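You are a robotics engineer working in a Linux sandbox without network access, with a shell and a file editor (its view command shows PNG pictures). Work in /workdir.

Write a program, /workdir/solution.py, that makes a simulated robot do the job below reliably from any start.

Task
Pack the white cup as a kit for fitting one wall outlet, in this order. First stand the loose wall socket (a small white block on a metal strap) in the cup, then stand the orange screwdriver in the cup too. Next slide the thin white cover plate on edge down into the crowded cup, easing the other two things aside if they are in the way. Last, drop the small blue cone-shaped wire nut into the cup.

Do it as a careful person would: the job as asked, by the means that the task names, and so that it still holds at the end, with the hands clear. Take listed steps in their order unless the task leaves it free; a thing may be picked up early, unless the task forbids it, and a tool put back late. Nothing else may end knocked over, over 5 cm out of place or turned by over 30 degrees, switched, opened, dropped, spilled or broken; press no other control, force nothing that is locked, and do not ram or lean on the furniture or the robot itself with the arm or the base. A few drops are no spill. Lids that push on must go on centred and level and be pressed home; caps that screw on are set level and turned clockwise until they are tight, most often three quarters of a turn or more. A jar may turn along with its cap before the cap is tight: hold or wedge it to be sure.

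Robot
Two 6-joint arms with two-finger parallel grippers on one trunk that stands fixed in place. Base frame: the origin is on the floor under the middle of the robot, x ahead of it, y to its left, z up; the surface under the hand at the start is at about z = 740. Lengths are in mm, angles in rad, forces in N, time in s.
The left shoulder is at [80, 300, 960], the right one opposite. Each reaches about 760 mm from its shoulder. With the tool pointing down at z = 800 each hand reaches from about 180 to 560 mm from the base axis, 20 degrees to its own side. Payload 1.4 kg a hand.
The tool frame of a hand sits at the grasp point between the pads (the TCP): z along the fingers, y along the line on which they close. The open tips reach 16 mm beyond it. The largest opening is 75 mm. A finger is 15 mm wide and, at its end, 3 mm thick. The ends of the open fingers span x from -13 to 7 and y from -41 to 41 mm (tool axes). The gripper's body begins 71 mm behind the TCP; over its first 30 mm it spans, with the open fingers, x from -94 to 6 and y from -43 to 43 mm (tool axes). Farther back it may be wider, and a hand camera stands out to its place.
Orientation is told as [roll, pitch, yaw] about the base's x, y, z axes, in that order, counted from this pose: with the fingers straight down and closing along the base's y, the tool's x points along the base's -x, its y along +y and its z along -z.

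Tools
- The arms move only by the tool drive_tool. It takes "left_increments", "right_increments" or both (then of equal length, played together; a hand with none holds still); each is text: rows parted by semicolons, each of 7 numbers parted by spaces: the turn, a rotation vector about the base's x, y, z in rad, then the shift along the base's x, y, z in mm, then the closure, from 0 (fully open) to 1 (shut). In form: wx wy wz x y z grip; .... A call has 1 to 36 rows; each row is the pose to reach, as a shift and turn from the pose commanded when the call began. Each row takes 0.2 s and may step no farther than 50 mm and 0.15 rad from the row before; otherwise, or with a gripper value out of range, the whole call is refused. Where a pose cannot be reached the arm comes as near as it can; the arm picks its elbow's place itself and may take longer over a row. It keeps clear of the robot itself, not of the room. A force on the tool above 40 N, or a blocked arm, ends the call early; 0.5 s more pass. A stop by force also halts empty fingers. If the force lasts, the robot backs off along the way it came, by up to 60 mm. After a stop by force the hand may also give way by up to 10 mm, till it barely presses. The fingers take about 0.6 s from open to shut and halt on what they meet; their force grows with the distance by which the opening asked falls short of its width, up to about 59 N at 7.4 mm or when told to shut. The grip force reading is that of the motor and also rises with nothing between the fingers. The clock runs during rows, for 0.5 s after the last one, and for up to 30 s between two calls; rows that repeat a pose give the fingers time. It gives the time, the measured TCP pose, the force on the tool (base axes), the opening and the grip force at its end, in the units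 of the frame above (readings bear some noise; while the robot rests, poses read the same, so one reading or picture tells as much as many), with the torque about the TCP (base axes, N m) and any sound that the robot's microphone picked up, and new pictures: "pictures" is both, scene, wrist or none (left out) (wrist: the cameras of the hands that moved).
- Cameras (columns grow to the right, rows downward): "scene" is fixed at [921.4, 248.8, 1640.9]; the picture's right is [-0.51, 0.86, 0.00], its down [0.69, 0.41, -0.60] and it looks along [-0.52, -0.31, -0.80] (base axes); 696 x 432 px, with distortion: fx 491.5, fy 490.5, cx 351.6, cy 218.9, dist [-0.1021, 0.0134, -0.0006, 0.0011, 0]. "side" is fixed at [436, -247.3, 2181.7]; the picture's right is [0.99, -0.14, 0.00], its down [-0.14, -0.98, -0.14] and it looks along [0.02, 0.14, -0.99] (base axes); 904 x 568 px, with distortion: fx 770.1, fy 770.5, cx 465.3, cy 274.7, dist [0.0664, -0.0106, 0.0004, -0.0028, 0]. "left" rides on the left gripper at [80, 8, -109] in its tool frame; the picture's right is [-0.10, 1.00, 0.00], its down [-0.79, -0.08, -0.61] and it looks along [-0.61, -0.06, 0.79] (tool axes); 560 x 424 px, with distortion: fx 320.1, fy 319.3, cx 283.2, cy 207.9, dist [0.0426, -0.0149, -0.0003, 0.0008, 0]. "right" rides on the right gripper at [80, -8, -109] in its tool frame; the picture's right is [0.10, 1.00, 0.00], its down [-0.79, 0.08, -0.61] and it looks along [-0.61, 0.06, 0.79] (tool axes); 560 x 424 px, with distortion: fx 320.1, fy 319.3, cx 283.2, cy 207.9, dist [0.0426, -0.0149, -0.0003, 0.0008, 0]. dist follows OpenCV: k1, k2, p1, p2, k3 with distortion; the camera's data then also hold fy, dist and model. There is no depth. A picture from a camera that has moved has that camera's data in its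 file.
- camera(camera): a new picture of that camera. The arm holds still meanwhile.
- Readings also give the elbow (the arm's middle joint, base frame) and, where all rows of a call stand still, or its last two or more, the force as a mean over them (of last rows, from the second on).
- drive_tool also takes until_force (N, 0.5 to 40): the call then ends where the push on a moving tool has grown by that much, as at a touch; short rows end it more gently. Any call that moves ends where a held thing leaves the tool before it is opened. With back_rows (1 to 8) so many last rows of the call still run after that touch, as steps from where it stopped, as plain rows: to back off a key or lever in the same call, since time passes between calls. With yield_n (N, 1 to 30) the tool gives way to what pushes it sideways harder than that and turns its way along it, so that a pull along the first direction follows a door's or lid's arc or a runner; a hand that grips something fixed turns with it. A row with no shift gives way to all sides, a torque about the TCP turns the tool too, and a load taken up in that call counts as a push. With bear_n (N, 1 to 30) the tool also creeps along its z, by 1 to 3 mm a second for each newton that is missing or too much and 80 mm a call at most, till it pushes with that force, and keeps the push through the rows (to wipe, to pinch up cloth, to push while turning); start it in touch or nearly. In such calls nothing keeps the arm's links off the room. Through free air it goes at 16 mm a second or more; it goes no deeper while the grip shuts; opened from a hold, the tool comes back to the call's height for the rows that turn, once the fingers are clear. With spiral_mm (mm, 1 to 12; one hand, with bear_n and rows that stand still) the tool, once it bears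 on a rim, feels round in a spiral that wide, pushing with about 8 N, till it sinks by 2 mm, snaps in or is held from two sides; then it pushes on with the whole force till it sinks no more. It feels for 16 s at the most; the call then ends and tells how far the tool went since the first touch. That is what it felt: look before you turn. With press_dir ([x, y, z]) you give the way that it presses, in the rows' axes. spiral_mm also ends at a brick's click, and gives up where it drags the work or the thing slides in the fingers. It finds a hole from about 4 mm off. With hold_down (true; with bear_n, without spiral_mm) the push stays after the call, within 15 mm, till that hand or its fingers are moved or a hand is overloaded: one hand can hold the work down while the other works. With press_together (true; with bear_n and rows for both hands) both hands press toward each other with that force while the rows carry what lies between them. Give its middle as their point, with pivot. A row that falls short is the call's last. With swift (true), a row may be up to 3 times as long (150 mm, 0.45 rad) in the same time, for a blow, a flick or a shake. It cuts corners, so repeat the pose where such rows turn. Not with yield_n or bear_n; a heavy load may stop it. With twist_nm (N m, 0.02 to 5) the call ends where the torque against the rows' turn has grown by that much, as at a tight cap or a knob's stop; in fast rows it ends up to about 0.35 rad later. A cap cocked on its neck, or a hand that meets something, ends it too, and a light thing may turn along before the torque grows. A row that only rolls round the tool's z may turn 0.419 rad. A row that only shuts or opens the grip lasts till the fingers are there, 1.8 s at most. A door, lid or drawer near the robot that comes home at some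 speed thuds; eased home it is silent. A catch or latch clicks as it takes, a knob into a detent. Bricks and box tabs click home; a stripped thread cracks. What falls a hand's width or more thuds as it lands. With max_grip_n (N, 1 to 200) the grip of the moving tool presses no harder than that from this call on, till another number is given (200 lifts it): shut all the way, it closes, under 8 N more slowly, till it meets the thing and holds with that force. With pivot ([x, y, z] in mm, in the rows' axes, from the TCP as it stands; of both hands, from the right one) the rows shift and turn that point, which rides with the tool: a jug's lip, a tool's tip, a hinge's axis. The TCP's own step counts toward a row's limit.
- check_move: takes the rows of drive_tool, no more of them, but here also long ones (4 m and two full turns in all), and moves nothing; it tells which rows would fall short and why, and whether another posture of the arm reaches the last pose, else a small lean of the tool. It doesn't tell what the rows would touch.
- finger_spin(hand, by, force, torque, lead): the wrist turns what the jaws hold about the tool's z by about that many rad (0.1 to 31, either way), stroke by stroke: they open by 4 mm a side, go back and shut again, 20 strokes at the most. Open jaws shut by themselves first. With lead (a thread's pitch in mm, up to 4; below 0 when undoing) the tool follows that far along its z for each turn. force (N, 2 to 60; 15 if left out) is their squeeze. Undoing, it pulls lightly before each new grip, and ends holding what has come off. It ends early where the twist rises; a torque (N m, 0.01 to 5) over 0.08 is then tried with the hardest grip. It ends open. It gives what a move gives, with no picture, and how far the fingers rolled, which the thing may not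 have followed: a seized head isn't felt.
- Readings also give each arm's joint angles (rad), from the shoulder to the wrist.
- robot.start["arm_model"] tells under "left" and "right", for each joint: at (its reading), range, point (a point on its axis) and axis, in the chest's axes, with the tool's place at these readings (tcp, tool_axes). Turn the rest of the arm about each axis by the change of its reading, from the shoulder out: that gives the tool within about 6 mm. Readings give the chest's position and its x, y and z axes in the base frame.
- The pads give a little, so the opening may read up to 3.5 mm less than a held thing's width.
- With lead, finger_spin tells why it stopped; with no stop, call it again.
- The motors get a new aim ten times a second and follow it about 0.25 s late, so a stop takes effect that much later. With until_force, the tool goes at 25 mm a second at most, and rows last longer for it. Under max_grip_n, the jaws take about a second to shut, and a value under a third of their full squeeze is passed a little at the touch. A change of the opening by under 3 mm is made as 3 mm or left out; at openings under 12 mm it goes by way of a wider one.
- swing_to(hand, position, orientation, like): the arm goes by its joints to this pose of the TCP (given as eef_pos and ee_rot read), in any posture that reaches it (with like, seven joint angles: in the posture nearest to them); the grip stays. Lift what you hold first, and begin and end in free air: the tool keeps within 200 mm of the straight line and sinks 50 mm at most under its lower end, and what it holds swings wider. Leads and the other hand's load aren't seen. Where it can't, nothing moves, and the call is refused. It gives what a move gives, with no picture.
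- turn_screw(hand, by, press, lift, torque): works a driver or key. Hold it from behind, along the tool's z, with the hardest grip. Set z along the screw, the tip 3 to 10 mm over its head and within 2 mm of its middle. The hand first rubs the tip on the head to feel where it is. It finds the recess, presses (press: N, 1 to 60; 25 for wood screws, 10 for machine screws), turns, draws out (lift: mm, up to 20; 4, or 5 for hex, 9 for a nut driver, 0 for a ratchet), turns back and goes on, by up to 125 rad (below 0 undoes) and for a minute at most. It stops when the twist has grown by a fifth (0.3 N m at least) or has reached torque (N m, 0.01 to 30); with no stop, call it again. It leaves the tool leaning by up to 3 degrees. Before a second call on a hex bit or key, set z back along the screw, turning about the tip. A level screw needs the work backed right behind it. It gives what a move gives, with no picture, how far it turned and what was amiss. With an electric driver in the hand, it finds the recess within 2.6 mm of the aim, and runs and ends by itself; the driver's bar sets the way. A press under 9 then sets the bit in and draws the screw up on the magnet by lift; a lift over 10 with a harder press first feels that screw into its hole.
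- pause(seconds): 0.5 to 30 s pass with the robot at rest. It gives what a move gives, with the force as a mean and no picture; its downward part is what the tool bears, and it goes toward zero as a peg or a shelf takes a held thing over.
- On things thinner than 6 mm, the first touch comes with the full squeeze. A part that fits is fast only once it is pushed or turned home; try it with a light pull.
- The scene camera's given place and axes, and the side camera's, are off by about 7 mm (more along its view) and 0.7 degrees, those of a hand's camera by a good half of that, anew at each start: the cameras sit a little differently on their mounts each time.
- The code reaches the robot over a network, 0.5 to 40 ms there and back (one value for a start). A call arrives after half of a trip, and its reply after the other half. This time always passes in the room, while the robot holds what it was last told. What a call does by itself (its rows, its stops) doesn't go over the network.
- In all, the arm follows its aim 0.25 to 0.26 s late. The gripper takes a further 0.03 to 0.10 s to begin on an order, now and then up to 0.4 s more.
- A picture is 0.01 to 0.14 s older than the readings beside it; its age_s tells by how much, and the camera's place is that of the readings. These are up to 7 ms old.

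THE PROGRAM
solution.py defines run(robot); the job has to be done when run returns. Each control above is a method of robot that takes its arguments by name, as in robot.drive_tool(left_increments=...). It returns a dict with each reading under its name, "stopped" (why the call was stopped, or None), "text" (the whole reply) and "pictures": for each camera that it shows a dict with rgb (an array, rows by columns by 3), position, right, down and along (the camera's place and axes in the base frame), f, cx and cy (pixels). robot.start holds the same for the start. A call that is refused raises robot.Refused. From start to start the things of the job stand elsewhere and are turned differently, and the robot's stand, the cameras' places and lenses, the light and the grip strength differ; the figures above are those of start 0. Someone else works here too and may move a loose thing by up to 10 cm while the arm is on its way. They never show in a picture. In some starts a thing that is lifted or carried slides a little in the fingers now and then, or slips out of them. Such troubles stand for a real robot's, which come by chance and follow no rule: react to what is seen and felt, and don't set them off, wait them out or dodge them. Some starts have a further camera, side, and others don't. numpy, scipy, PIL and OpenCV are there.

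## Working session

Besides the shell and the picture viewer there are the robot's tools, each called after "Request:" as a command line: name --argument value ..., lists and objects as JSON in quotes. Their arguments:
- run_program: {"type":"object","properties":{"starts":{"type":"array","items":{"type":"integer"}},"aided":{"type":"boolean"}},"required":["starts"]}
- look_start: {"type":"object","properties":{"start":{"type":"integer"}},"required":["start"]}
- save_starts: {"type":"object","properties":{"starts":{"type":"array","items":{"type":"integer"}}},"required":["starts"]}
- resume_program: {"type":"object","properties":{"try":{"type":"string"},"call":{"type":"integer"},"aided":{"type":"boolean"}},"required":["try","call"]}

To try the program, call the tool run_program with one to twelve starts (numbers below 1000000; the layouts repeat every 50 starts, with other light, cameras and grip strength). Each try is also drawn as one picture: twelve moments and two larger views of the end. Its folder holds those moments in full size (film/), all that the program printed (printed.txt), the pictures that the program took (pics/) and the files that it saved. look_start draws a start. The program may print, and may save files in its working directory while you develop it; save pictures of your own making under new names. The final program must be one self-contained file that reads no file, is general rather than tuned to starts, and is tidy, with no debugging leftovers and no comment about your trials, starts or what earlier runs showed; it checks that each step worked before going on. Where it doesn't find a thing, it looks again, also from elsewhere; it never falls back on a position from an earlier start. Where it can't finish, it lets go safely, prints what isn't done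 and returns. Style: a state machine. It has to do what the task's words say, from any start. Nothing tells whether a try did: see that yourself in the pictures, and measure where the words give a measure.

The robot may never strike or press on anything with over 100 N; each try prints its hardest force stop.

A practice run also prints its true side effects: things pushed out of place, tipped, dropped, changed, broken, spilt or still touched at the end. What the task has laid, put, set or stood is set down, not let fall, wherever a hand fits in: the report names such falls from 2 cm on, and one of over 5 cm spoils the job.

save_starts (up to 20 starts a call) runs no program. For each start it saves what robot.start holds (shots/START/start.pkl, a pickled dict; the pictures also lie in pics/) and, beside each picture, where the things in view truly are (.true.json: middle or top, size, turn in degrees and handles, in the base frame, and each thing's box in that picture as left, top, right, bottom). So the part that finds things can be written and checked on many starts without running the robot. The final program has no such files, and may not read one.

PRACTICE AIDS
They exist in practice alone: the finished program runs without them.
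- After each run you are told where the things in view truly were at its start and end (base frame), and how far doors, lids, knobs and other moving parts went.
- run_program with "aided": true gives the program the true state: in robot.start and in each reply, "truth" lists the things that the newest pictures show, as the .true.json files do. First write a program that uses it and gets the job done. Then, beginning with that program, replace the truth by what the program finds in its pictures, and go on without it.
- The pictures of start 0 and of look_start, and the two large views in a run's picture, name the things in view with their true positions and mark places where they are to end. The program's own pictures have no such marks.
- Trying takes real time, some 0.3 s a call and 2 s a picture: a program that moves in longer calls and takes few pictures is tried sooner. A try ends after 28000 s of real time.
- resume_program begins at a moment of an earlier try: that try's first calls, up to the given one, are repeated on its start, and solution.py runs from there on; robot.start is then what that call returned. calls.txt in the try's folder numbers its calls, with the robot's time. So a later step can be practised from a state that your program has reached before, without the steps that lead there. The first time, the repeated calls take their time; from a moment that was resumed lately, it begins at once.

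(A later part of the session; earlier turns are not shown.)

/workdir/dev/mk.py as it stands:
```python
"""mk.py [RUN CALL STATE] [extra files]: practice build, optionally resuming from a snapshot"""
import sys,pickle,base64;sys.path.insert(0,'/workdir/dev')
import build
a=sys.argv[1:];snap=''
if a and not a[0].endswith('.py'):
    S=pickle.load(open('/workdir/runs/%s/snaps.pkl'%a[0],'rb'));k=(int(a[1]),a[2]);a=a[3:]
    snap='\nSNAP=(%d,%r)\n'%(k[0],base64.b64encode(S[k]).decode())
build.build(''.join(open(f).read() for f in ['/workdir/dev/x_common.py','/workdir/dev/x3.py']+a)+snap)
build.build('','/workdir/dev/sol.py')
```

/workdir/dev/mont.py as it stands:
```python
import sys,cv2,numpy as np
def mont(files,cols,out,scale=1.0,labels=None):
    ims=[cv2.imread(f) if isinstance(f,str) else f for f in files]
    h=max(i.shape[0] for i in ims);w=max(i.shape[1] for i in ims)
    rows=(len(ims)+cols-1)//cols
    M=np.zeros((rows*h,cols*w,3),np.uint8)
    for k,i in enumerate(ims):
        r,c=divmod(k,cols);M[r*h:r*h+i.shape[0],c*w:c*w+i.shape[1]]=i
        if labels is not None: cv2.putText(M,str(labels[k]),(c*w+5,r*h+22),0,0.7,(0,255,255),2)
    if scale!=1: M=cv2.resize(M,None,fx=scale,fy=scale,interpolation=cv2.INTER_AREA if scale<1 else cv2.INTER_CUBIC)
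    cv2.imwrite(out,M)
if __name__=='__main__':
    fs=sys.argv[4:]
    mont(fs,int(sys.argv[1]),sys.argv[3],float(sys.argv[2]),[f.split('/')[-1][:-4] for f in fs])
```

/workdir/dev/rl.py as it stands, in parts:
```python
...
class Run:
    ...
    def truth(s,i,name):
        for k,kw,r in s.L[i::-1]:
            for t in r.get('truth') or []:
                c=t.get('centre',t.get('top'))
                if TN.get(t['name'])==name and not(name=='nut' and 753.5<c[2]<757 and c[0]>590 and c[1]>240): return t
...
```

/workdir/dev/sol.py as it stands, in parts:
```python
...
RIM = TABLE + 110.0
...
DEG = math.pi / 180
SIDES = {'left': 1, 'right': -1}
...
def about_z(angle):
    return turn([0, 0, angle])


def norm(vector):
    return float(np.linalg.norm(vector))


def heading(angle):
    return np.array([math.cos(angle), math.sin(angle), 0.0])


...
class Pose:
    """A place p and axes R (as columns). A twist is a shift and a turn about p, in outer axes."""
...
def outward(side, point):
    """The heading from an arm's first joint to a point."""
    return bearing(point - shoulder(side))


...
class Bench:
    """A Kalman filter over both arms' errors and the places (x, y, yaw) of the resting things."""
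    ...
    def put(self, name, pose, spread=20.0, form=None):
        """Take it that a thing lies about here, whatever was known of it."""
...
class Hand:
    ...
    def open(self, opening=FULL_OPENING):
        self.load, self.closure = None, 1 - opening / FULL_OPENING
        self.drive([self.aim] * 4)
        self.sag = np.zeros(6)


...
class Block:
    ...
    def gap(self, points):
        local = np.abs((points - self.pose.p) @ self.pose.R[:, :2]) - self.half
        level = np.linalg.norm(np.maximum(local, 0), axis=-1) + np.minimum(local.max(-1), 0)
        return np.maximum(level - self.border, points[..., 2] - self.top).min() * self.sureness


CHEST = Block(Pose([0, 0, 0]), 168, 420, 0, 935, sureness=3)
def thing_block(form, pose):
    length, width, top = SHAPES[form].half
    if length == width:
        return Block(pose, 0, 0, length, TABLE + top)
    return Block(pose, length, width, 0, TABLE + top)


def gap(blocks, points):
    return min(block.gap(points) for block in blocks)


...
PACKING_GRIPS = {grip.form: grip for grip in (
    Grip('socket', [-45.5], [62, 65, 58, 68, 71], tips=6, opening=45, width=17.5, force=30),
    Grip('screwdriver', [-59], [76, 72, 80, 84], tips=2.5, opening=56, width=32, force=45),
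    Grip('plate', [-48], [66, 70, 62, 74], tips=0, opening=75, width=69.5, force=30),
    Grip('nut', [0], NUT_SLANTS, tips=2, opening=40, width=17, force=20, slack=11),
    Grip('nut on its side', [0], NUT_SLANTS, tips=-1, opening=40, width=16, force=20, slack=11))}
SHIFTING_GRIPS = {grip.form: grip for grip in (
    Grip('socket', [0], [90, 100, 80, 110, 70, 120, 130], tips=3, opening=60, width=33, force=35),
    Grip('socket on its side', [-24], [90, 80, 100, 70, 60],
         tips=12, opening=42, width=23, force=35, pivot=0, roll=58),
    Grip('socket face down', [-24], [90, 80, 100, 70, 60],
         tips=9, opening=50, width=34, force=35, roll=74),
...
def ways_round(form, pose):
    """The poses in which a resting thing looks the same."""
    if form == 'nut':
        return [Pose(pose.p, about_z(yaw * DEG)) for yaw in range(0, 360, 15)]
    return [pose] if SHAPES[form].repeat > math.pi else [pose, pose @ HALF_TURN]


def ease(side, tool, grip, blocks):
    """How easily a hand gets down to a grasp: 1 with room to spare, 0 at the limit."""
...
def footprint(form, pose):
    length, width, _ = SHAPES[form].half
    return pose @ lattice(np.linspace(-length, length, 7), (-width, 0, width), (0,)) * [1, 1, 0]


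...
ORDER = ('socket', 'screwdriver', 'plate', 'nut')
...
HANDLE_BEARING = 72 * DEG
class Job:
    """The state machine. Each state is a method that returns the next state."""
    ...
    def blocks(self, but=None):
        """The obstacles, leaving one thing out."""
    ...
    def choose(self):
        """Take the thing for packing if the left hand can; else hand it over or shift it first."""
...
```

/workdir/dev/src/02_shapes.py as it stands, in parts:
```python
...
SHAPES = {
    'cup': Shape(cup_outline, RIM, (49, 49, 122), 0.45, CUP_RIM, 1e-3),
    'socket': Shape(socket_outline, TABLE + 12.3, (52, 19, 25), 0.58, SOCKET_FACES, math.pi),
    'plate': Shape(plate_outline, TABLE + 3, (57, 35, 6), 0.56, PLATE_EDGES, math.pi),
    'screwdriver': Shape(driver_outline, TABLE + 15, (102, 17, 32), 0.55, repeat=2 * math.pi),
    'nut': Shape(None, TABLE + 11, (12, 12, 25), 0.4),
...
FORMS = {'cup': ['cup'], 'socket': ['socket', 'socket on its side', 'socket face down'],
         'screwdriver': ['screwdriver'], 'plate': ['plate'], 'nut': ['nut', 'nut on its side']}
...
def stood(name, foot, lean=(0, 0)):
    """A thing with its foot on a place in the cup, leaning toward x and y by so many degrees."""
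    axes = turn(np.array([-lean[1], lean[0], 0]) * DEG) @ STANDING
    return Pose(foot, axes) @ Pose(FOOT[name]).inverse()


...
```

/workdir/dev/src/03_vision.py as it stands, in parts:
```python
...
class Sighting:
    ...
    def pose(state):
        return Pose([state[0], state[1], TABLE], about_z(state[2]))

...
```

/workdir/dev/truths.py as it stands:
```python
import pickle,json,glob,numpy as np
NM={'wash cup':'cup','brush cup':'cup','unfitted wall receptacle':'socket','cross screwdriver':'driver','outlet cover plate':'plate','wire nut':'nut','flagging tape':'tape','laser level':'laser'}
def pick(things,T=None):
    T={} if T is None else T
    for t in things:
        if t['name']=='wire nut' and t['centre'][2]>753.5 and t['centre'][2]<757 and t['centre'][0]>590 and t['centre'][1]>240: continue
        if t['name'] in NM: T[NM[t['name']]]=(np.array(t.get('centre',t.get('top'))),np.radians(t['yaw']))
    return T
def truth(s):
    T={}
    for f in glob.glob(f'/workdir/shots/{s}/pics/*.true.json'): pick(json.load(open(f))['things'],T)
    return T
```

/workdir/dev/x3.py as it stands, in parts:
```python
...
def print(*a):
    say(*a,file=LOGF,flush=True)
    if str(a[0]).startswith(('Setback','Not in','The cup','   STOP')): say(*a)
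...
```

View /workdir/dev/m2.png

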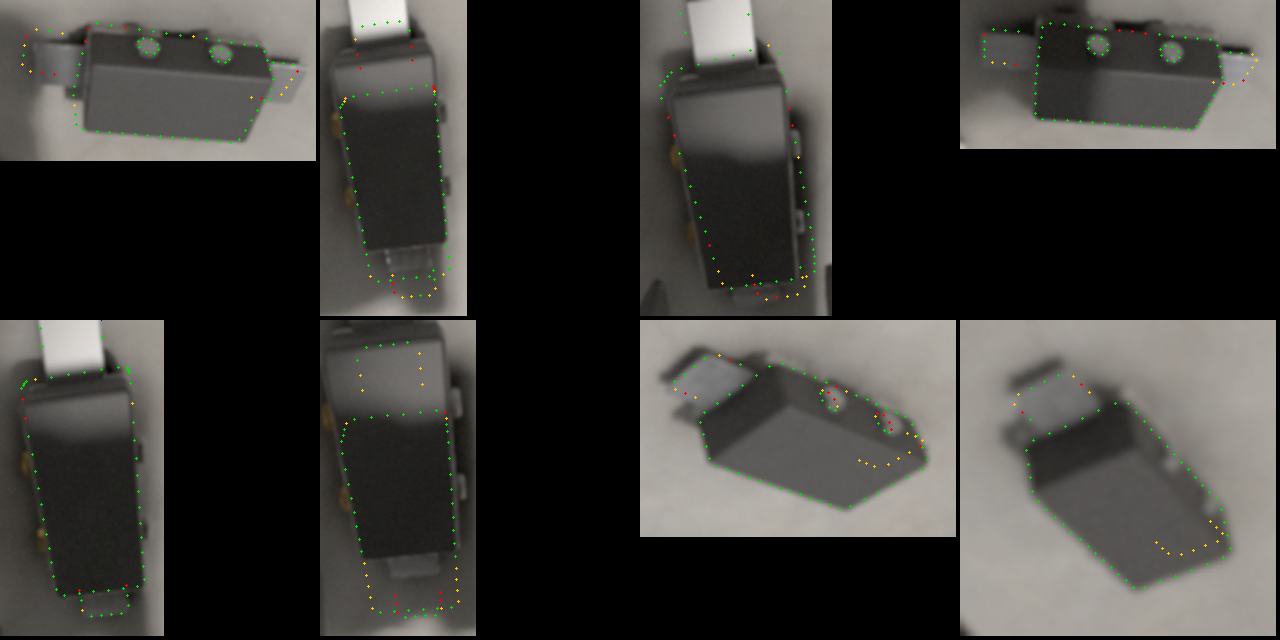

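```bash
cd /workdir; cat dev/src/03_vision.py
```

```text
# -------------------------------------------------------------------------------------- vision

BENCH = np.array([[200.0, -520.0], [800.0, 700.0]])
CELL = 2.0
FAINT_SLOPE = 0.012
FAINT_NEAR = 0.04       # seen from close by, mere shading is as steep as this
SIZE_DOUBT = 0.006
FALLEN_DOUBT = 6        # what has fallen over is fitted less exactly, and may not lie level
GUESSES = 4


def sample(image, pixels):
    pixels = np.atleast_2d(pixels).astype(np.float32)
    flat = pixels.reshape(-1, pixels.shape[-2], 2)
    values = cv2.remap(image, flat[..., 0], flat[..., 1], cv2.INTER_LINEAR)
    return values.reshape(pixels.shape[:-1] + image.shape[2:])


def slopes(plane):
    return np.dstack([cv2.Sobel(plane, cv2.CV_32F, 1, 0), cv2.Sobel(plane, cv2.CV_32F, 0, 1)]) / 8


def directions(slope, faint=FAINT_SLOPE):
    return slope / (np.hypot(slope[..., :1], slope[..., 1:]) + np.float32(faint))


def camera_pose(picture):
    u, _, v = np.linalg.svd(np.array([picture['right'], picture['down'], picture['along']]).T)
    return Pose(picture['position'], u @ v)


class Camera:
    """A camera's lens and pose, and the part of its picture that nothing known hides."""

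    def __init__(self, picture, pose):
        self.pose = pose
        self.focal = np.array([picture['f'], picture.get('fy', picture['f'])])
        self.middle = np.array([picture['cx'], picture['cy']])
        self.lens = np.array(picture.get('dist', np.zeros(5)), float)
        self.clear = np.zeros(picture['rgb'].shape[:2], np.float32)
        self.clear[3:-3, 3:-3] = 1

    def project(self, points):
        local = (points - self.pose.p) @ self.pose.R
        depth = np.maximum(local[..., 2], 1.0)
        x, y = np.clip(local[..., 0] / depth, -1.3, 1.3), np.clip(local[..., 1] / depth, -1.3, 1.3)
        k1, k2, p1, p2 = self.lens[:4]
        rr = x * x + y * y
        scale = 1 + k1 * rr + k2 * rr * rr
        return np.stack([x * scale + 2 * p1 * x * y + p2 * (rr + 2 * x * x),
                         y * scale + 2 * p2 * x * y + p1 * (rr + 2 * y * y)],
                        -1) * self.focal + self.middle

    def ray(self, pixel):
        flat = cv2.undistortPoints(((np.array(pixel, float) - self.middle) / self.focal)
                                   .reshape(1, 1, 2), np.eye(3), self.lens).ravel()
        return self.pose.R @ [*flat, 1]

    def on_level(self, pixel, height):
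        ray = self.ray(pixel)
        return self.pose.p + ray * (height - self.pose.p[2]) / min(ray[2], -1e-3)

    def shows(self, points):
        return sample(self.clear, self.project(np.atleast_2d(points))) > 0.9

    def cover(self, points, border=1):
        """The part of the picture that these points' hull takes up."""
        mask, hull = np.zeros_like(self.clear), cv2.convexHull(self.project(points).astype(np.int32))
        return cv2.polylines(cv2.fillConvexPoly(mask, hull, 1), [hull], True, 1, border)

    def blind(self, points):
        """Leave out the part of the picture that lies behind these points' hull."""
        self.clear *= 1 - self.cover(points, 7)


class View(Camera):
    """A picture, as planes of lightness and colour with their slopes."""

    def __init__(self, picture, pose, faint=FAINT_SLOPE):
        super().__init__(picture, pose)
        self.faint = faint
        logs = np.log(cv2.GaussianBlur(picture['rgb'].astype(np.float32), (0, 0), 0.9) + 12)
        red, green, blue = logs.transpose(2, 0, 1)
        self.planes = np.dstack([logs.mean(2), red - blue, green - (red + blue) / 2])
        self.planes -= np.median(self.planes, axis=(0, 1))
        self.slopes = np.dstack([slopes(self.planes[..., LIGHT]),
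                                 slopes(cv2.GaussianBlur(self.planes[..., WARMTH], (0, 0), 0.8))])
        self.fields = {}

    def edges(self, outline):
        """Where an outline falls in the picture, and the normals to its left."""
        pixels = self.project(outline[:, :3])
        along = self.project(outline[:, :3] + outline[:, 3:6]) - pixels
        along /= np.linalg.norm(along, axis=1, keepdims=True) + 1e-9
        return pixels, np.c_[along[:, 1], -along[:, 0]]

    def agreement(self, outline, pixels, normals, field=None):
        """The picture's slope across an outline, with the sign that the outline expects."""
        slope = sample(self.slopes if field is None else field, pixels)
        slope = np.where(outline[:, 7:8] == LIGHT, slope[..., :2], slope[..., 2:])
        across = slope[..., 0] * normals[:, 0] + slope[..., 1] * normals[:, 1]
        along = slope[..., 0] * normals[:, 1] - slope[..., 1] * normals[:, 0]
        sign = outline[:, 6]
        return sign * across + (1 - np.abs(sign)) * (np.abs(across) - np.abs(along))

    def field(self, blur):
        """The slopes, each scaled to nearly unit length unless it is faint."""
        if blur not in self.fields:
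            slope = cv2.GaussianBlur(self.slopes, (0, 0), blur) if blur else self.slopes
            faint = self.faint / (1 + blur)
            both = np.dstack([directions(slope[..., :2], faint),
                              directions(slope[..., 2:], 2 * faint)])
            self.fields[blur] = both * self.clear[..., None]
        return self.fields[blur]


class Sighting:
    """A fitted pose, the covariance of its twist, and how well the picture bears it out."""

    def __init__(self, pose, covariance, score, share):
        self.pose, self.covariance, self.score, self.share = pose, covariance, score, share
        self.form = None


def outline_at(view, outline, pose):
    return placed(outline(pose.inverse() @ view.pose.p), pose)


def best_match(view, outline, poses, shifts, blur=1.3, play=math.inf):
    """Of some poses, each tried with all these shifts, the one that fits best.

    Shifts longer than the play count as less likely.
    """
    scores = []
    for pose in poses:
        rows = outline_at(view, outline, pose)
        pixels = view.project(rows[:, :3] + shifts[:, None])
        agreement = view.agreement(rows, pixels, view.edges(rows)[1], view.field(blur))
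        scores.append(agreement @ (0.7 + 0.3 * np.abs(rows[:, 6])) - ((shifts / play) ** 2).sum(1))
    which, where = np.unravel_index(np.argmax(scores), np.shape(scores))
    return poses[which] + shifts[where]


def slide(view, outline, poses, across, along):
    """Of some poses, shifted across and along the line of sight, the one that fits best."""
    sight = poses[0].p - view.pose.p
    steps = max(2, min(10, round(across * view.focal[0] / norm(sight) / 2)))
    axes = [view.pose.R[:, 0] * across, view.pose.R[:, 1] * across, sight / norm(sight) * along]
    grid = np.linspace(-1, 1, 2 * steps + 1)
    return best_match(view, outline, poses, lattice(grid, grid, np.linspace(-1, 1, 7)) @ axes)


def swivel(view, outline, pose, reach):
    """Turn a pose about the camera, by up to so many pixels, to where it fits best."""
    rows = outline_at(view, outline, pose)
    pixels, normals = view.edges(rows)
    shifts = np.array(list(itertools.product(range(-reach, reach + 1, 2), repeat=2)))
    scores = view.agreement(rows, pixels + shifts[:, None], normals, view.field(2)).sum(1)
    a, b = (view.ray(view.project(pose.p) + shift) for shift in (0, shifts[scores.argmax()]))
    return pose.turned_about(view.pose.p, turn(np.cross(a, b) / norm(a) / norm(b)))


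def fit(view, outline, guess, spread, reaches=(5, 4, 3, 2.5, 2, 2)):
    """Draw a pose onto the picture's edges; spread is how far (mm, degrees) it may be off."""
    pose, prior = guess, np.diag((np.array(spread) * [1, 1, 1, DEG, DEG, DEG]) ** -2.0)
    for reach in reaches:
        rows = outline_at(view, outline, pose)
        pixels, normals = view.edges(rows)
        offsets = np.arange(-reach, reach + 0.1, 0.25)
        line = pixels + offsets[:, None, None] * normals
        sideways = normals[:, ::-1] * [1.5, -1.5]
        strength = sum(view.agreement(rows, line + k * sideways, normals) for k in (-1, 0, 1)) / 3
        peaks = np.zeros_like(strength)
        peaks[1:-1] = strength[1:-1] * ((strength[1:-1] >= strength[2:])
                                        & (strength[1:-1] >= strength[:-2]))
        best = (peaks * np.exp(-0.5 * (offsets / reach) ** 2)[:, None]).argmax(0)
        trust = np.clip(peaks[best, np.arange(len(rows))] / 0.02, 0, 1) * view.shows(rows[:, :3])
        trust *= (0.7 + 0.3 * np.abs(rows[:, 6])) * np.where(rows[:, 7] == LIGHT, 1, 0.7)
        pull = np.stack([((view.project(rows[:, :3] + axis * 0.1) - pixels) * normals).sum(1) * 10
                         for axis in np.eye(3)], 1)
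        design = np.c_[pull, np.cross(rows[:, :3] - pose.p, pull)]
        step = np.zeros(6)
        for soft in (reach, reach / 2, 0.7, 0.7):
            weights = trust ** 2 / (1 + ((offsets[best] - design @ step) / soft) ** 2) / 0.7 ** 2
            information = design.T * weights @ design + prior
            step = np.linalg.solve(information, design.T @ (weights * offsets[best])
                                   - prior @ guess.twist_to(pose))
        pose = pose.twisted(step)
    rows = outline_at(view, outline, pose)
    shown = view.shows(rows[:, :3])
    score = view.agreement(rows, *view.edges(rows), view.field(0)).sum() / max(shown.sum(), 20)
    covariance = np.linalg.inv(information)
    covariance[:3, :3] += np.outer(pose.p - view.pose.p, pose.p - view.pose.p) * SIZE_DOUBT ** 2
    return Sighting(pose, covariance, score, shown.mean())


def bench_grid(window, height):
    xs, ys = (np.arange(window[0][k], window[1][k], CELL) for k in (0, 1))
    return np.dstack([*np.meshgrid(xs, ys), np.full((len(ys), len(xs)), height)])


def pattern_guesses(view, shape, window):
    """Resting poses at which a level pattern best matches the picture, seen from above."""
    height = shape.height + shape.pattern[:, 2].mean()
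    margin = shape.half[0] + 10
    grid = bench_grid(window + [[-margin], [margin]], height)
    pixels = view.project(grid)
    clear = cv2.erode(sample(view.clear, pixels), np.ones((3, 3)))
    fineness = view.focal[0] * CELL / max(view.pose.p[2] - height, 60.0)
    light = cv2.GaussianBlur(view.planes[..., LIGHT], (0, 0), max(0.3, fineness / 2))
    field = directions(slopes(cv2.GaussianBlur(sample(light, pixels), (0, 0), 0.7)))
    field = cv2.GaussianBlur(field * clear[..., None], (0, 0), 0.9)
    half = int(margin / CELL)
    best, best_yaw = np.full(clear.shape, -1.0), np.zeros(clear.shape)
    for yaw in np.arange(0, shape.repeat, 7.5 * DEG):
        rows = placed(shape.pattern, Pose(R=about_z(yaw)))
        kernel = np.zeros((2 * half + 1, 2 * half + 1, 2), np.float32)
        cells = np.round(rows[:, :2] / CELL).astype(int) + half
        np.add.at(kernel, (cells[:, 1], cells[:, 0]), np.c_[-rows[:, 4], rows[:, 3]] * rows[:, 6:7])
        score = sum(cv2.filter2D(field[..., k], -1, kernel[..., k]) for k in (0, 1)) / len(rows)
        best_yaw[score > best] = yaw
        best = np.maximum(best, score)
    best[~inside(grid, window)] = -1
    guesses = []
    for _ in range(GUESSES):
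        row, column = np.unravel_index(best.argmax(), best.shape)
        guesses.append(Pose([*grid[row, column, :2], shape.height], about_z(best_yaw[row, column])))
        best[max(0, row - 5):row + 6, max(0, column - 5):column + 6] = -1
    return guesses


def is_dark_block(view, shape, pose):
    """Whether an outline lies on something uncoloured that ends where it does, unlike a groove."""
    planes = sample(view.planes, view.project(pose @ lattice(range(-55, 56, 5), (-6, 6), (4,))))
    rows = outline_at(view, shape.outline, pose)
    ends = rows[(np.abs(rows[:, 3:6] @ pose.R[:, 0]) < 0.7) & (rows[:, 6] != 0)]
    return ((np.abs(planes[:, [WARMTH, GREEN]]) > [0.33, 0.2]).any(1).mean() < 0.07
            and np.tanh(view.agreement(ends, *view.edges(ends)) / FAINT_NEAR).mean() > 0.4)


def dark_guesses(view, shape, window):
    """Resting poses at which an outline best matches the picture, of those on its dark spots."""
    grid = bench_grid(window, shape.height)[::2, ::2]
    pixels = view.project(grid + UP * 8)
    light = cv2.blur(sample(view.planes, pixels)[..., LIGHT], (3, 3))
    around = cv2.morphologyEx(light, cv2.MORPH_CLOSE, np.ones((15, 15)))
    steep = view.pose.p[2] - shape.height > 0.4 * np.linalg.norm(grid - view.pose.p, axis=-1)
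    spots = grid[(light < around - 0.25) & steep & (sample(view.clear, pixels) > 0.9)]
    tiles, found = np.round(spots / 50), []
    for tile in np.unique(tiles, axis=0):
        places = spots[(tiles == tile).all(1)]
        middle = places.mean(0)
        poses = [Pose(middle, about_z(yaw)) for yaw in np.arange(0, shape.repeat, 12 * DEG)]
        blur = max(1, round(2 * view.focal[0] / norm(middle - view.pose.p)))
        guess = best_match(view, shape.outline, poses, places - middle, blur)
        found.append(fit(view, shape.outline, guess, (6, 6, 6, 2, 2, 6), (2 * blur + 2, 3, 2)))
    return [seen.pose for seen in sorted(found, key=lambda seen: -seen.score)
            if seen.share > 0.65 and is_dark_block(view, shape, seen.pose)][:GUESSES]


def inside(points, window):
    return ((points[..., :2] >= window[0]) & (points[..., :2] <= window[1])).all(-1)


COLOURS = {
    'orange': lambda warmth, green: (warmth > 0.5) & (green > -0.2) & (green < 0.04),
    'blue': lambda warmth, green: (warmth < -0.27) & (green < 0.04),
    'red': lambda warmth, green: (warmth > 0.45) & (green < -0.24),
    'green': lambda warmth, green: green > 0.3,
}


def blobs(view, colour, height, window=BENCH):
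    """Patches of a colour, each as its place at this height, its area in mm2 and its pixels."""
    mask = COLOURS[colour](view.planes[..., WARMTH], view.planes[..., GREEN]) & (view.clear > 0)
    mask = cv2.morphologyEx(mask.astype(np.uint8), cv2.MORPH_CLOSE, np.ones((3, 3)))
    count, labels, stats, middles = cv2.connectedComponentsWithStats(mask)
    found = []
    for k in range(1, count):
        place = view.on_level(middles[k], height)
        if stats[k, 4] >= 6 and inside(place, window):
            scale = (place - view.pose.p) @ view.pose.R[:, 2] / view.focal[0]
            found.append((place, stats[k, 4] * scale ** 2, np.argwhere(labels == k)[:, ::-1]))
    return found


def driver_guesses(view, shape, window):
    """Poses that put the screwdriver's neck on an orange patch and its grip on a dark bar."""
    bar = np.array([[[x, y, 0] for x in range(-68, -20, 6)] for y in (0, 26, -26)], float)
    ranked = []
    for neck, area, _ in blobs(view, 'orange', shape.height + 2, window):
        if 60 < area < 1300:
            poses = [Pose([*neck[:2], shape.height], about_z(yaw))
                     for yaw in np.arange(0, 360, 3) * DEG]
            pixels = view.project(np.array([pose @ bar for pose in poses]))
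            light, clear = sample(view.planes, pixels)[..., LIGHT], sample(view.clear, pixels)
            contrast = (light[:, 1:] - light[:, :1]) * clear[:, 1:] * clear[:, :1]
            darkness = np.tanh(2 * contrast).mean((1, 2))
            darkness = sum(np.roll(darkness, k) for k in range(-2, 3))
            for _ in range(2):
                k = darkness.argmax()
                ranked.append((darkness[k], poses[k] @ Pose([8, 0, 0])))
                darkness[np.arange(k - 10, k + 11) % len(poses)] = -9
    return [pose for dark, pose in sorted(ranked, key=lambda item: -item[0])[:5] if dark > 0.5]


def nut_sightings(view, form, window):
    """Blue patches of the nut's size; from close by, their shape tells whether and how it lies."""
    shape, sightings = SHAPES[form], []
    for place, area, pixels in blobs(view, 'blue', shape.height, window):
        scale = (place - view.pose.p) @ view.pose.R[:, 2] / view.focal[0]
        extent = 4 * math.sqrt(np.linalg.eigvalsh(np.cov(pixels.T))[1]) * scale
        if 70 < area < 650 and extent < 45:
            pose, misfit = fit_silhouette(view, pixels, NUT_BODIES[form], place,
                                          np.arange(0, 360, 90) * DEG if shape.repeat else (0,))
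            score = 0.95 - 0.4 * abs(math.log(area / 280)) - 0.5 * misfit * (scale < 1.2)
            covariance = np.diag([scale + 1] * 3 + [1, 1, 0.1 if shape.repeat else 1]) ** 2
            covariance[:3, :3] += np.outer(place - view.pose.p, place - view.pose.p)
            sightings.append(Sighting(Pose(place, pose.R), covariance, score, 1.0))
    return sightings


def home_in(view, shape, guess, across):
    """Fit a resting thing to the picture from a rough guess."""
    along = min(25, max(across, 0.08 * norm(guess.p - view.pose.p)))
    yaws = (0,) if shape.repeat < DEG else (-8, -4, 0, 4, 8)
    guess = slide(view, shape.outline, [Pose(guess.p, about_z(a * DEG) @ guess.R) for a in yaws],
                  across, along)
    guess = slide(view, shape.outline, [guess], 4, along / 3)
    level = fit(view, shape.outline, guess, (10, 10, 5, 1.5, 1.5, 6), (5, 4, 3))
    return fit(view, shape.outline, level.pose, (15, 15, 15, 5, 5, 5), (3, 2, 2))


def find(view, form, window=BENCH, expected=None):
    """Sightings of a thing at rest on the table in one form, within a window."""
    shape = SHAPES[form]
    if form in NUT_BODIES:
        sightings = nut_sightings(view, form, window)
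    else:
        guesser = (driver_guesses if form == 'screwdriver'
                   else dark_guesses if shape.pattern is None else pattern_guesses)
        sightings = [home_in(view, shape, guess, 8) for guess in guesser(view, shape, window)]
        if expected:
            sightings += [home_in(view, shape, expected, 18),
                          home_in(view, shape, swivel(view, shape.outline, expected, 56), 6)]
    for seen in sightings:
        seen.form = form
        if form not in FORMS:
            seen.covariance *= FALLEN_DOUBT
    return [seen for seen in sightings if seen.share > 0.45]


def aloft(name):
    """A thing's outline for when it may be seen against any background."""
    def outline(eye):
        rows = plate_silhouette(eye) if name == 'plate' else SHAPES[name].outline(eye)
        rows[rows[:, 7] == LIGHT, 6] *= 0.3
        return rows
    return outline


def find_in_fingers(view, name, guess, aside):
    """Fit a thing that the fingers are coming to, in the tool's axes."""
    poses = [guess.turned_about(guess @ [(guess.inverse().p)[0], 0, 0],
                                about_y(tip * DEG) @ about_z(swing * DEG))
             for tip in range(-28, 29, 4) for swing in (0, -4, 4)]
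    steps = np.arange(-16, 17, 2)
    shifts = lattice(steps, steps[abs(steps) <= aside], steps)
    return fit(view, aloft(name), best_match(view, aloft(name), poses, shifts, 2, 10),
               (4, 2, 4, 2, 6, 2))


def find_held(view, name, tool, held):
    """Fit a thing in a hand that is seen from the side: where it was gripped, unless it has slid."""
    sightings = []
    for swing, slip in ((6, 8), (39, 22)):
        poses = [tool @ held.turned_about(np.zeros(3), about_y(tip * DEG))
                 for tip in range(-swing, swing + 1, 3)]
        steps = np.arange(-slip, slip + 1, 2)
        guess = best_match(view, aloft(name), poses, lattice(steps, (0,), steps), play=12)
        sightings.append(fit(view, aloft(name), guess, (4, 1.5, 4, 1, 2.5, 1.5), (3, 2, 2)))
    gripped, slid = sightings
    return slid if slid.score > gripped.score + 0.06 else gripped


def find_in_cup(view, name):
    """Fit a thing that stands in the cup, in the cup's axes."""
    near = bearing(view.pose.p)
    view.clear *= 1 - view.cover(np.vstack([arc(UP * z, 49, near - 1.6, near + 1.6, 12, 0)[:, :3]
                                            for z in (0, RIM - FLOOR)])) * (1 - view.cover(MOUTH))
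    steps = (-4, -2, 0, 2, 4)
    guess = best_match(view, aloft(name), stances(name), lattice(steps, steps, (0,)))
    return fit(view, aloft(name), guess, (3, 3, 2, 3, 3, 3), (3, 2, 2))


def fit_silhouette(view, pixels, corners, start, yaws):
    """The pose on the table at which a convex body best covers a patch of pixels."""
    patch = np.zeros(view.clear.shape, np.uint8)
    cv2.fillConvexPoly(patch, cv2.convexHull(pixels.astype(np.int32)), 1)
    patch, clear = patch[::2, ::2], view.clear[::2, ::2] > 0

    def pose(state):
        return Pose([state[0], state[1], TABLE], about_z(state[2]))

    def misfit(state):
        cover = np.zeros(patch.shape, np.uint8)
        hull = cv2.convexHull((view.project(pose(state) @ corners) * 4).astype(np.int32))
        cv2.fillConvexPoly(cover, hull, 1, shift=3)
        return ((cover != patch) & clear).sum() / patch.sum()

    def descend(state):
        for step in (16, 16, 8, 8, 8, 4, 4, 4, 2, 2, 1):
            moves = np.vstack([np.zeros(3), np.eye(3), -np.eye(3)]) * [step, step, step * DEG]
            state = min(state + moves, key=misfit)
        return state

    best = min((descend(np.r_[start[:2], yaw]) for yaw in yaws), key=misfit)
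    return pose(best), misfit(best)


def find_clutter(view, name):
    """Where a thing stands that the hands must keep off, if the picture shows it well."""
    kind = CLUTTER[name]
    patches = [blob for blob in blobs(view, kind.colour, TABLE + kind.corners[:, 2].mean(),
                                      BENCH - [[0, 0], [120, 0]]) if blob[1] > 1200]
    if patches:
        place, _, pixels = max(patches, key=lambda blob: blob[1])
        pose, misfit = fit_silhouette(view, pixels, kind.corners, place, kind.yaws)
        if misfit < 0.6 and view.shows(pose @ kind.corners).mean() > 0.55:
            return Sighting(pose, None, 1 - misfit, 1.0)
    return None
```

```bash
cd /workdir; cat dev/ed.py dev/rl.py; cat dev/t_plan.py | head -40; grep -n "JOINT_RANGE =" -A4 dev/src/01_geometry.py; python3 dev/seq.py 031_start31 136 144 socket -b | cut -c1-200; grep -n "no hand" runs/031_start3[68]/trace.txt | head -3; grep -n -B8 -m1 "no hand" runs/031_start36/trace.txt | cut -c1-150; grep -n -B8 -m1 "no hand" runs/031_start38/trace.txt| cut -c1-150
```

```text
def sub(f,a,b,n=1):
    s=open('/workdir/dev/src/'+f).read();assert s.count(a)>=1,(f,a);assert n==0 or s.count(a)==n,(f,a,s.count(a));open('/workdir/dev/src/'+f,'w').write(s.replace(a,b))
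def between(f,a,b,new):
    s=open('/workdir/dev/src/'+f).read();i=s.index(a);j=s.index(b,i) if b else len(s);open('/workdir/dev/src/'+f,'w').write(s[:i]+new+s[j:])
G,S,V,B,H,P,J='01_geometry.py 02_shapes.py 03_vision.py 04_bench.py 05_hand.py 06_plan.py 07_job.py'.split()
"""helpers to read practice logs"""
import sys,pickle;sys.path.insert(0,'/workdir/dev')
exec(open('/workdir/dev/sol.py').read());exec(open('/workdir/dev/x_common.py').read())
from mont import mont
def overlay(pic,v,rows,pad=25,size=420,dots=True,box=None):
    px,n=v.edges(rows);a=v.agreement(rows,px,n,v.field(0));sh=v.shows(rows[:,:3])
    h,w=pic['rgb'].shape[:2]
    lo=np.clip(px.min(0)-pad,0,[w-20,h-20]).astype(int);hi=np.clip(px.max(0)+pad,lo+20,[w,h]).astype(int)
    if box: lo,hi=np.array(box[:2]),np.array(box[2:])
    im=(255*(pic['rgb'][lo[1]:hi[1],lo[0]:hi[0],::-1]/255)**.7).astype(np.uint8);k=size/max(im.shape[:2])
    im=cv2.resize(im,None,fx=k,fy=k,interpolation=cv2.INTER_CUBIC)
    for p,s,q in zip((px-lo+.5)*k-.5,a,sh):
        if dots: cv2.circle(im,(int(round(p[0])),int(round(p[1]))),1,(255,0,0) if not q else (0,220,0) if s>.4 else (0,200,255) if s>-.2 else (0,0,255),-1)
    return im
def rdp(r,s):
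    a,p,y=r[s+'_ee_rot'];return Pose(r[s+'_eef_pos'],about_z(y)@about_y(p)@about_x(a)@FINGERS_DOWN)
class Run:
    def __init__(s,name):
        s.name=name;s.L=pickle.load(open('/workdir/runs/%s/log.pkl'%name,'rb'));s.S=pickle.load(open('/workdir/runs/%s/snaps.pkl'%name,'rb'));s.T=open('/workdir/runs/%s/trace.txt'%name).read().split('\n')
    def state(s,i):
        k=[k for k in s.S if k[0]<=i][-1];return loads(s.S[k])
    def hand(s,side,i):
        _,J,H,*_=s.state(i);h=Hand.__new__(Hand);h.__dict__.update(H[side]);h.bench=J['bench'];h.J=J
        for k,kw,r in s.L[:i+1]:
            if k=='drive_tool': h.take_readings(r)
            if k=='camera' and kw['camera']==side: h.picture=r['pictures'][side];h.read=camera_pose(h.picture)@h.given_mount.inverse()
        return h
    def truth(s,i,name):
        for k,kw,r in s.L[i::-1]:
            for t in r.get('truth') or []:
                c=t.get('centre',t.get('top'))
                if TN.get(t['name'])==name and not(name=='nut' and 753.5<c[2]<757 and c[0]>590 and c[1]>240): return t
    def calls(s,tag):
        return [int(l.split()[0][1:]) for l in s.T if l.strip().startswith('#') and l.split()[1]==tag]
    def name_at(s,i): return s.state(i)[1]['todo'][0]
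exec(open('/workdir/dev/rl.py').read())
from truths import truth
import time
N={'cup':'cup','socket':'socket','plate':'plate','screwdriver':'driver','nut':'nut'}
print(inverse('left',resting_pose('left')),hand_gap([CHEST],resting_pose('left'),75))
for s in map(int,sys.argv[1:]) if len(sys.argv)>1 else range(40):
    T=truth(s);P={n:Pose([*T[k][0][:2],SHAPES[n].height],about_z(T[k][1]+(math.pi/2 if n in('plate','socket') else 0))) for n,k in N.items()}
    j=Job.__new__(Job);j.bench=b=Bench();j.packed={};j.todo=list(ORDER)
    for n,p in P.items(): b.put(n,p)
    b.clutter['tape']=Pose(T['tape'][0])
    if 'laser' in T: b.clutter['laser level']=Pose(T['laser'][0],about_z(T['laser'][1]))
    j.near_edge=min(footprint(n,p)[:,0].min() for n,p in P.items() if n!='cup');j.facing=outward('left',P['cup'].p);j.side=max((1,-1),key=j.room_for_handle)
    out='%2d cup %d,%d side %+d'%(s,*P['cup'].p[:2],j.side);W=[0];j.trace=lambda t,w:W.__setitem__(0,w)
    for n in ORDER:
        try: j.choose();out+=' | %s %.2f %s%s'%(n[:3],W[0],j.pick.side[0],' ->%d,%d'%tuple(j.spot.p[:2]) if j.spot else '')
        except Trouble as e: out+=' | %s NONE'%n
        b.known.discard(n);j.todo.pop(0)
        if n=='screwdriver': w=heading(j.side*HANDLE_BEARING);j.packed[n]=stood(n,-30*w,27.5*w)
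    print(out,flush=True)
142:JOINT_RANGE = np.array([[-2.583, 3.019], [-1.536, 2.059], [0.035, 3.054],
143-                        [-1.536, 1.536], [0.035, 3.107], [-2.059, 2.059]])
144-UPPER_ARM = 264.0
145-FOREARM = math.hypot(245, 60)
146-FOREARM_BEND = math.atan2(60, 245)
136 295.9s driL cup [569 266 744] op 32 tcp [495 434 822] f [ 0  0 -2] | soc [480 416 807] y-38 t179
137 303.1s driL cup [569 266 744] op 32 tcp [388 426 818] f [-1  2  2] | soc [392 401 819] y-11 t106
138 304.2s driL cup [569 266 744] op 32 tcp [391 429 771] f [-1  2  5] | soc [395 404 772] y-11 t106
139 305.0s driL cup [569 266 744] op 32 tcp [391 426 773] f [ 0  1 -4] | soc [395 402 773] y-14 t106
140 306.5s driL cup [569 266 744] op 32 tcp [393 426 761] f [-1 -2  9] | soc [396 401 762] y-18 t105
141 307.2s driL cup [569 266 744] op 32 tcp [393 426 762] f [0 1 0] | soc [397 401 763] y-18 t105
142 308.8s driL cup [569 266 744] op 50 tcp [394 425 772] f [-1  2  5] | soc [395 398 763] y-47 t103
143 309.7s driL cup [569 266 744] op 50 tcp [381 429 771] f [ 2 -3 -4] | soc [388 399 762] y-30 t103
144 310.4s driL cup [569 266 744] op 50 tcp [381 429 771] f [ 2 -1 -2] | soc [388 399 762] y-30 t103
runs/031_start36/trace.txt:162:Setback: no hand can get at the nut
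runs/031_start36/trace.txt:168:Setback: no hand can get at the nut
runs/031_start36/trace.txt:174:Setback: no hand can get at the nut
154-217   395s carry nut
155-   DROP nut from [374. 173. 956.]
156-Setback: the nut was dropped by the test
157-220   400s recover nut
158-223   406s locate nut
159-      #225 see nut on its side 0.82/1.00  pre [  28.4 -106.5   -5. ] err [ 2.7 -1.9]
160-225   410s choose nut
161-      #225 choose 0.00 None None
162:Setback: no hand can get at the nut
164-216   402s carry nut
165-   DROP nut from [448. 149. 957.]
166-Setback: the nut was dropped by the test
167-219   408s recover nut
168-222   414s locate nut
169-      #224 see nut on its side 0.88/1.00  pre [ 23.6 -30.1  -5. ] err [-0.7 -0. ]
170-224   418s choose nut
171-      #224 choose 0.00 None None
172:Setback: no hand can get at the nut
```

View /workdir/runs/031_start31/film/11_317s.png

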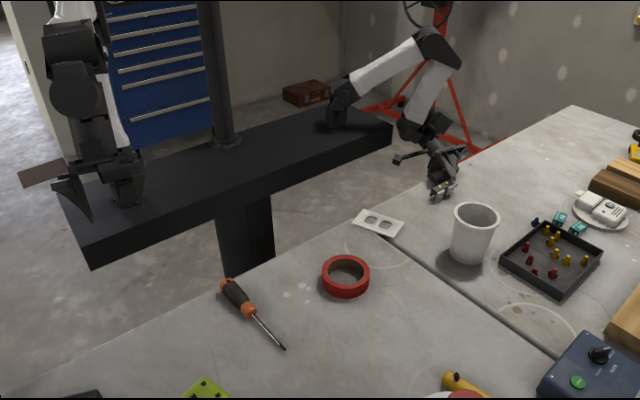

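```bash
cd /workdir; cp -r dev/src dev/src_031; cat > dev/t_near.py <<'E'
"""how often a fallen thing near the cup or the tape has no pick"""
exec(open('/workdir/dev/rl.py').read())
from truths import truth
import time
N={'cup':'cup','socket':'socket','plate':'plate','screwdriver':'driver','nut':'nut'}
form=sys.argv[1];name=[n for n in FORMS if form in FORMS[n]][0];rng=np.random.default_rng(1);res={}
for s in range(0,40,2):
  for near in ('cup','tape'):
   for clear in (1,8,20):
    T=truth(s);P={n:Pose([*T[k][0][:2],SHAPES[n].height],about_z(T[k][1]+(math.pi/2 if n in('plate','socket') else 0))) for n,k in N.items()}
    j=Job.__new__(Job);j.bench=b=Bench();j.packed={};j.todo=list(ORDER[ORDER.index(name):])
    for n,p in P.items():
        if n=='cup' or n in j.todo: b.put(n,p)
    b.clutter['tape']=Pose(T['tape'][0])
    if 'laser' in T: b.clutter['laser level']=Pose(T['laser'][0],about_z(T['laser'][1]))
    j.near_edge=min(footprint(n,p)[:,0].min() for n,p in P.items() if n!='cup');j.facing=outward('left',P['cup'].p);j.side=max((1,-1),key=j.room_for_handle)
    if name in('plate','nut'): w=heading(j.side*HANDLE_BEARING);j.packed['screwdriver']=stood('screwdriver',-30*w,27.5*w)
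    c=P['cup'].p if near=='cup' else T['tape'][0];r=41 if near=='cup' else 50
    for _ in range(50):
        d=heading(outward('left',c)+math.pi+rng.uniform(-2,2));R=about_z(rng.uniform(0,7))
        for k in range(40,200):
            p=Pose([*(c+d*k)[:2],SHAPES[form].height],R)
            if np.linalg.norm((footprint(form,p)-c)[:,:2],axis=1).min()>r+clear: break
        if footprint(form,p)[:,0].min()>j.near_edge-20 and gap([x for x in j.blocks(but=name) if norm((x.pose.p-c)[:2])>5],footprint(form,p))>10: break
    b.put(name,p,form=form);W=[0];j.trace=lambda t,w:W.__setitem__(0,w)
    try: j.choose()
    except Trouble: pass
    res.setdefault((near,clear),[]).append(W[0]-(0.4 if j.pick and not j.spot and j.pick.side=='left' else 0) if j.pick else -1)
for k,v in res.items(): v=np.array(v);print(form,k,'none %d  <0.2: %d of %d'%((v==-1).sum(),((v<0.2)&(v>-1)).sum(),len(v)),'median %.2f'%np.median(v))
E
python3 dev/mk.py >/dev/null; for f in "nut" "nut on its side" socket plate screwdriver; do (timeout 500 python3 dev/t_near.py "$f" > "/tmp/near_$f.txt" 2>&1 &) ; done; sleep 100; nproc; cat /tmp/near_*.txt
```

```text
2
nut on its side ('cup', 1) none 20  <0.2: 0 of 20 median -1.00
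nut on its side ('cup', 8) none 19  <0.2: 1 of 20 median -1.00
nut on its side ('cup', 20) none 18  <0.2: 2 of 20 median -1.00
nut on its side ('tape', 1) none 17  <0.2: 2 of 20 median -1.00
nut on its side ('tape', 8) none 8  <0.2: 2 of 20 median 0.22
nut on its side ('tape', 20) none 0  <0.2: 1 of 20 median 0.51
nut ('cup', 1) none 16  <0.2: 4 of 20 median -1.00
nut ('cup', 8) none 9  <0.2: 8 of 20 median -0.13
nut ('cup', 20) none 6  <0.2: 5 of 20 median 0.16
nut ('tape', 1) none 1  <0.2: 6 of 20 median 0.46
nut ('tape', 8) none 1  <0.2: 0 of 20 median 0.77
nut ('tape', 20) none 0  <0.2: 0 of 20 median 0.98
plate ('cup', 1) none 5  <0.2: 2 of 20 median 0.40
plate ('cup', 8) none 7  <0.2: 0 of 20 median 0.41
plate ('cup', 20) none 6  <0.2: 0 of 20 median 0.78
plate ('tape', 1) none 2  <0.2: 0 of 20 median 0.89
plate ('tape', 8) none 1  <0.2: 0 of 20 median 0.89
plate ('tape', 20) none 1  <0.2: 0 of 20 median 0.91
screwdriver ('cup', 1) none 16  <0.2: 2 of 20 median -1.00
screwdriver ('cup', 8) none 13  <0.2: 0 of 20 median -1.00
screwdriver ('cup', 20) none 15  <0.2: 0 of 20 median -1.00
screwdriver ('tape', 1) none 7  <0.2: 0 of 20 median 0.40
screwdriver ('tape', 8) none 4  <0.2: 1 of 20 median 0.53
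screwdriver ('tape', 20) none 2  <0.2: 0 of 20 median 0.65
socket ('cup', 1) none 13  <0.2: 2 of 20 median -1.00
socket ('cup', 8) none 15  <0.2: 2 of 20 median -1.00
socket ('cup', 20) none 16  <0.2: 0 of 20 median -1.00
socket ('tape', 1) none 5  <0.2: 1 of 20 median 0.49
socket ('tape', 8) none 5  <0.2: 3 of 20 median 0.53
socket ('tape', 20) none 1  <0.2: 2 of 20 median 0.81
```

```bash
cd /workdir; diff -r dev/src dev/src_031 && echo same; cat > dev/t_near2.py <<'E'
"""map of the best pick's worth for a thing around a cup"""
exec(open('/workdir/dev/rl.py').read())
form=sys.argv[1];name=[n for n in FORMS if form in FORMS[n]][0];c=np.array([float(sys.argv[2]),float(sys.argv[3]),RIM])
blocks=[CHEST,thing_block('cup',Pose(c))];G=[g for g in (PACKING_GRIPS.get(form),SHIFTING_GRIPS[form]) if g]
for clear in map(int,sys.argv[4:]):
  print('clear',clear)
  for yaw in (0,45,90,135) if SHAPES[form].repeat else (0,):
    o=' yaw %3d:'%yaw
    for az in range(-90,91,30):
        a=outward('left',c)+math.pi+az*DEG;d=heading(a);R=about_z(a+yaw*DEG)
        for k in range(40,250):
            p=Pose([*(c+d*k)[:2],SHAPES[form].height],R)
            if np.linalg.norm((footprint(form,p)-c)[:,:2],axis=1).min()>41+clear: break
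        w=lambda bl:max([ease(s,t@gr,g,bl) for g in G for s in SIDES for t in ways_round(form,p) for gr in g.grasps])
        o+='  %5.2f/%4.1f'%(w(blocks),w([CHEST]))
    print(o)
E
for f in socket screwdriver "nut on its side"; do echo "== $f"; python3 dev/t_near2.py "$f" 520 200 8 20 40; done
```

```text
same
== socket
clear 8
 yaw   0:   0.64/ 1.0   1.00/ 1.0   1.00/ 1.0   1.00/ 1.0   1.00/ 1.0   1.00/ 1.0   1.00/ 1.0
 yaw  45:   1.00/ 1.0  -0.07/ 1.0  -0.07/ 1.0   0.86/ 1.0   1.00/ 1.0   0.92/ 1.0   0.09/ 1.0
 yaw  90:  -0.97/ 1.0  -0.61/ 1.0   0.48/ 1.0   0.45/ 1.0   0.45/ 1.0  -0.94/ 1.0   0.48/ 1.0
 yaw 135:   0.09/ 1.0   0.92/ 1.0   1.00/ 1.0   0.86/ 1.0  -0.07/ 1.0  -0.07/ 1.0   1.00/ 1.0
clear 20
 yaw   0:   0.84/ 1.0   1.00/ 1.0   1.00/ 1.0   1.00/ 1.0   1.00/ 1.0   1.00/ 1.0   1.00/ 1.0
 yaw  45:   1.00/ 1.0   0.39/ 1.0   0.39/ 1.0   0.77/ 1.0   1.00/ 1.0   1.00/ 1.0   0.31/ 1.0
 yaw  90:  -0.78/ 1.0  -0.74/ 1.0   0.86/ 1.0   0.86/ 1.0   0.90/ 1.0  -0.74/ 1.0   0.88/ 1.0
 yaw 135:   0.31/ 1.0   1.00/ 1.0   1.00/ 1.0   1.00/ 1.0   0.39/ 1.0   0.39/ 1.0   1.00/ 1.0
clear 40
 yaw   0:   1.00/ 1.0   1.00/ 1.0   1.00/ 1.0   1.00/ 1.0   1.00/ 1.0   1.00/ 1.0   1.00/ 1.0
 yaw  45:   1.00/ 1.0   1.00/ 1.0   1.00/ 1.0   1.00/ 1.0   1.00/ 1.0   1.00/ 1.0   0.93/ 1.0
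 yaw  90:   0.05/ 1.0   0.09/ 1.0   1.00/ 1.0   1.00/ 1.0   1.00/ 1.0   0.09/ 1.0   0.78/ 1.0
 yaw 135:   0.93/ 1.0   1.00/ 1.0   1.00/ 1.0   1.00/ 1.0   1.00/ 1.0   1.00/ 1.0   1.00/ 1.0
== screwdriver
clear 8
 yaw   0:   0.92/ 1.0   1.00/ 1.0   1.00/ 1.0   1.00/ 1.0   1.00/ 1.0   1.00/ 1.0   1.00/ 1.0
 yaw  45:   0.15/ 1.0  -0.39/ 1.0  -0.14/ 1.0  -0.39/ 1.0   0.62/ 1.0   0.62/ 1.0   0.07/ 1.0
 yaw  90:  -1.13/ 1.0  -1.17/ 1.0   0.62/ 1.0   0.68/ 1.0   0.66/ 1.0  -1.07/ 1.0  -0.43/ 1.0
 yaw 135:   0.07/ 1.0   1.00/ 1.0   1.00/ 1.0   0.58/ 1.0  -0.39/ 1.0  -0.39/ 1.0   1.00/ 1.0
clear 20
 yaw   0:   1.00/ 1.0   1.00/ 1.0   1.00/ 1.0   1.00/ 1.0   1.00/ 1.0   1.00/ 1.0   1.00/ 1.0
 yaw  45:   0.39/ 1.0  -0.31/ 1.0  -0.31/ 1.0  -0.31/ 1.0   0.62/ 1.0   0.62/ 1.0   0.36/ 1.0
 yaw  90:  -0.69/ 1.0  -0.65/ 1.0   0.62/ 1.0   0.92/ 1.0   0.92/ 1.0  -0.66/ 1.0  -0.17/ 1.0
 yaw 135:   0.36/ 1.0   1.00/ 1.0   1.00/ 1.0   0.75/ 1.0   0.17/ 1.0   0.17/ 1.0   1.00/ 1.0
clear 40
 yaw   0:   1.00/ 1.0   1.00/ 1.0   1.00/ 1.0   1.00/ 1.0   1.00/ 1.0   1.00/ 1.0   1.00/ 1.0
 yaw  45:   1.00/ 1.0   1.00/ 1.0   1.00/ 1.0   1.00/ 1.0   1.00/ 1.0   1.00/ 1.0   1.00/ 1.0
 yaw  90:   0.21/ 1.0   0.17/ 1.0   1.00/ 1.0   1.00/ 1.0   1.00/ 1.0   0.23/ 1.0   0.76/ 1.0
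 yaw 135:   1.00/ 1.0   1.00/ 1.0   1.00/ 1.0   1.00/ 1.0   1.00/ 1.0   1.00/ 1.0   1.00/ 1.0
== nut on its side
clear 8
 yaw   0:   0.31/ 1.0   0.31/ 1.0  -0.38/ 1.0  -0.38/ 1.0  -0.08/ 1.0   0.31/ 1.0   0.35/ 1.0
 yaw  45:  -0.04/ 1.0  -0.46/ 1.0  -0.53/ 1.0  -0.49/ 1.0  -0.14/ 1.0  -0.12/ 1.0  -0.22/ 1.0
 yaw  90:  -0.27/ 1.0  -0.55/ 1.0  -0.36/ 1.0  -0.91/ 1.0  -0.35/ 1.0  -0.55/ 1.0  -0.27/ 1.0
 yaw 135:  -0.22/ 1.0  -0.12/ 1.0  -0.14/ 1.0  -0.53/ 1.0  -0.53/ 1.0  -0.08/ 1.0  -0.04/ 1.0
clear 20
 yaw   0:   0.66/ 1.0   0.66/ 1.0  -0.30/ 1.0  -0.30/ 1.0  -0.30/ 1.0   0.66/ 1.0   0.66/ 1.0
 yaw  45:   0.15/ 1.0  -0.16/ 1.0  -0.38/ 1.0  -0.24/ 1.0   0.39/ 1.0   0.39/ 1.0  -0.22/ 1.0
 yaw  90:  -0.35/ 1.0  -0.36/ 1.0  -0.46/ 1.0  -0.60/ 1.0  -0.46/ 1.0  -0.34/ 1.0  -0.35/ 1.0
 yaw 135:  -0.22/ 1.0   0.39/ 1.0   0.39/ 1.0  -0.38/ 1.0  -0.38/ 1.0  -0.16/ 1.0   0.15/ 1.0
clear 40
 yaw   0:   0.69/ 1.0   0.73/ 1.0   0.60/ 1.0   0.60/ 1.0   0.64/ 1.0   0.69/ 1.0   0.73/ 1.0
 yaw  45:   0.47/ 1.0  -0.21/ 1.0  -0.21/ 1.0  -0.04/ 1.0   0.66/ 1.0   0.66/ 1.0  -0.03/ 1.0
 yaw  90:  -0.01/ 1.0  -0.01/ 1.0  -0.03/ 1.0   0.01/ 1.0   0.01/ 1.0  -0.01/ 1.0  -0.01/ 1.0
 yaw 135:  -0.03/ 1.0   0.66/ 1.0   0.66/ 1.0  -0.21/ 1.0  -0.21/ 1.0  -0.11/ 1.0   0.47/ 1.0
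```

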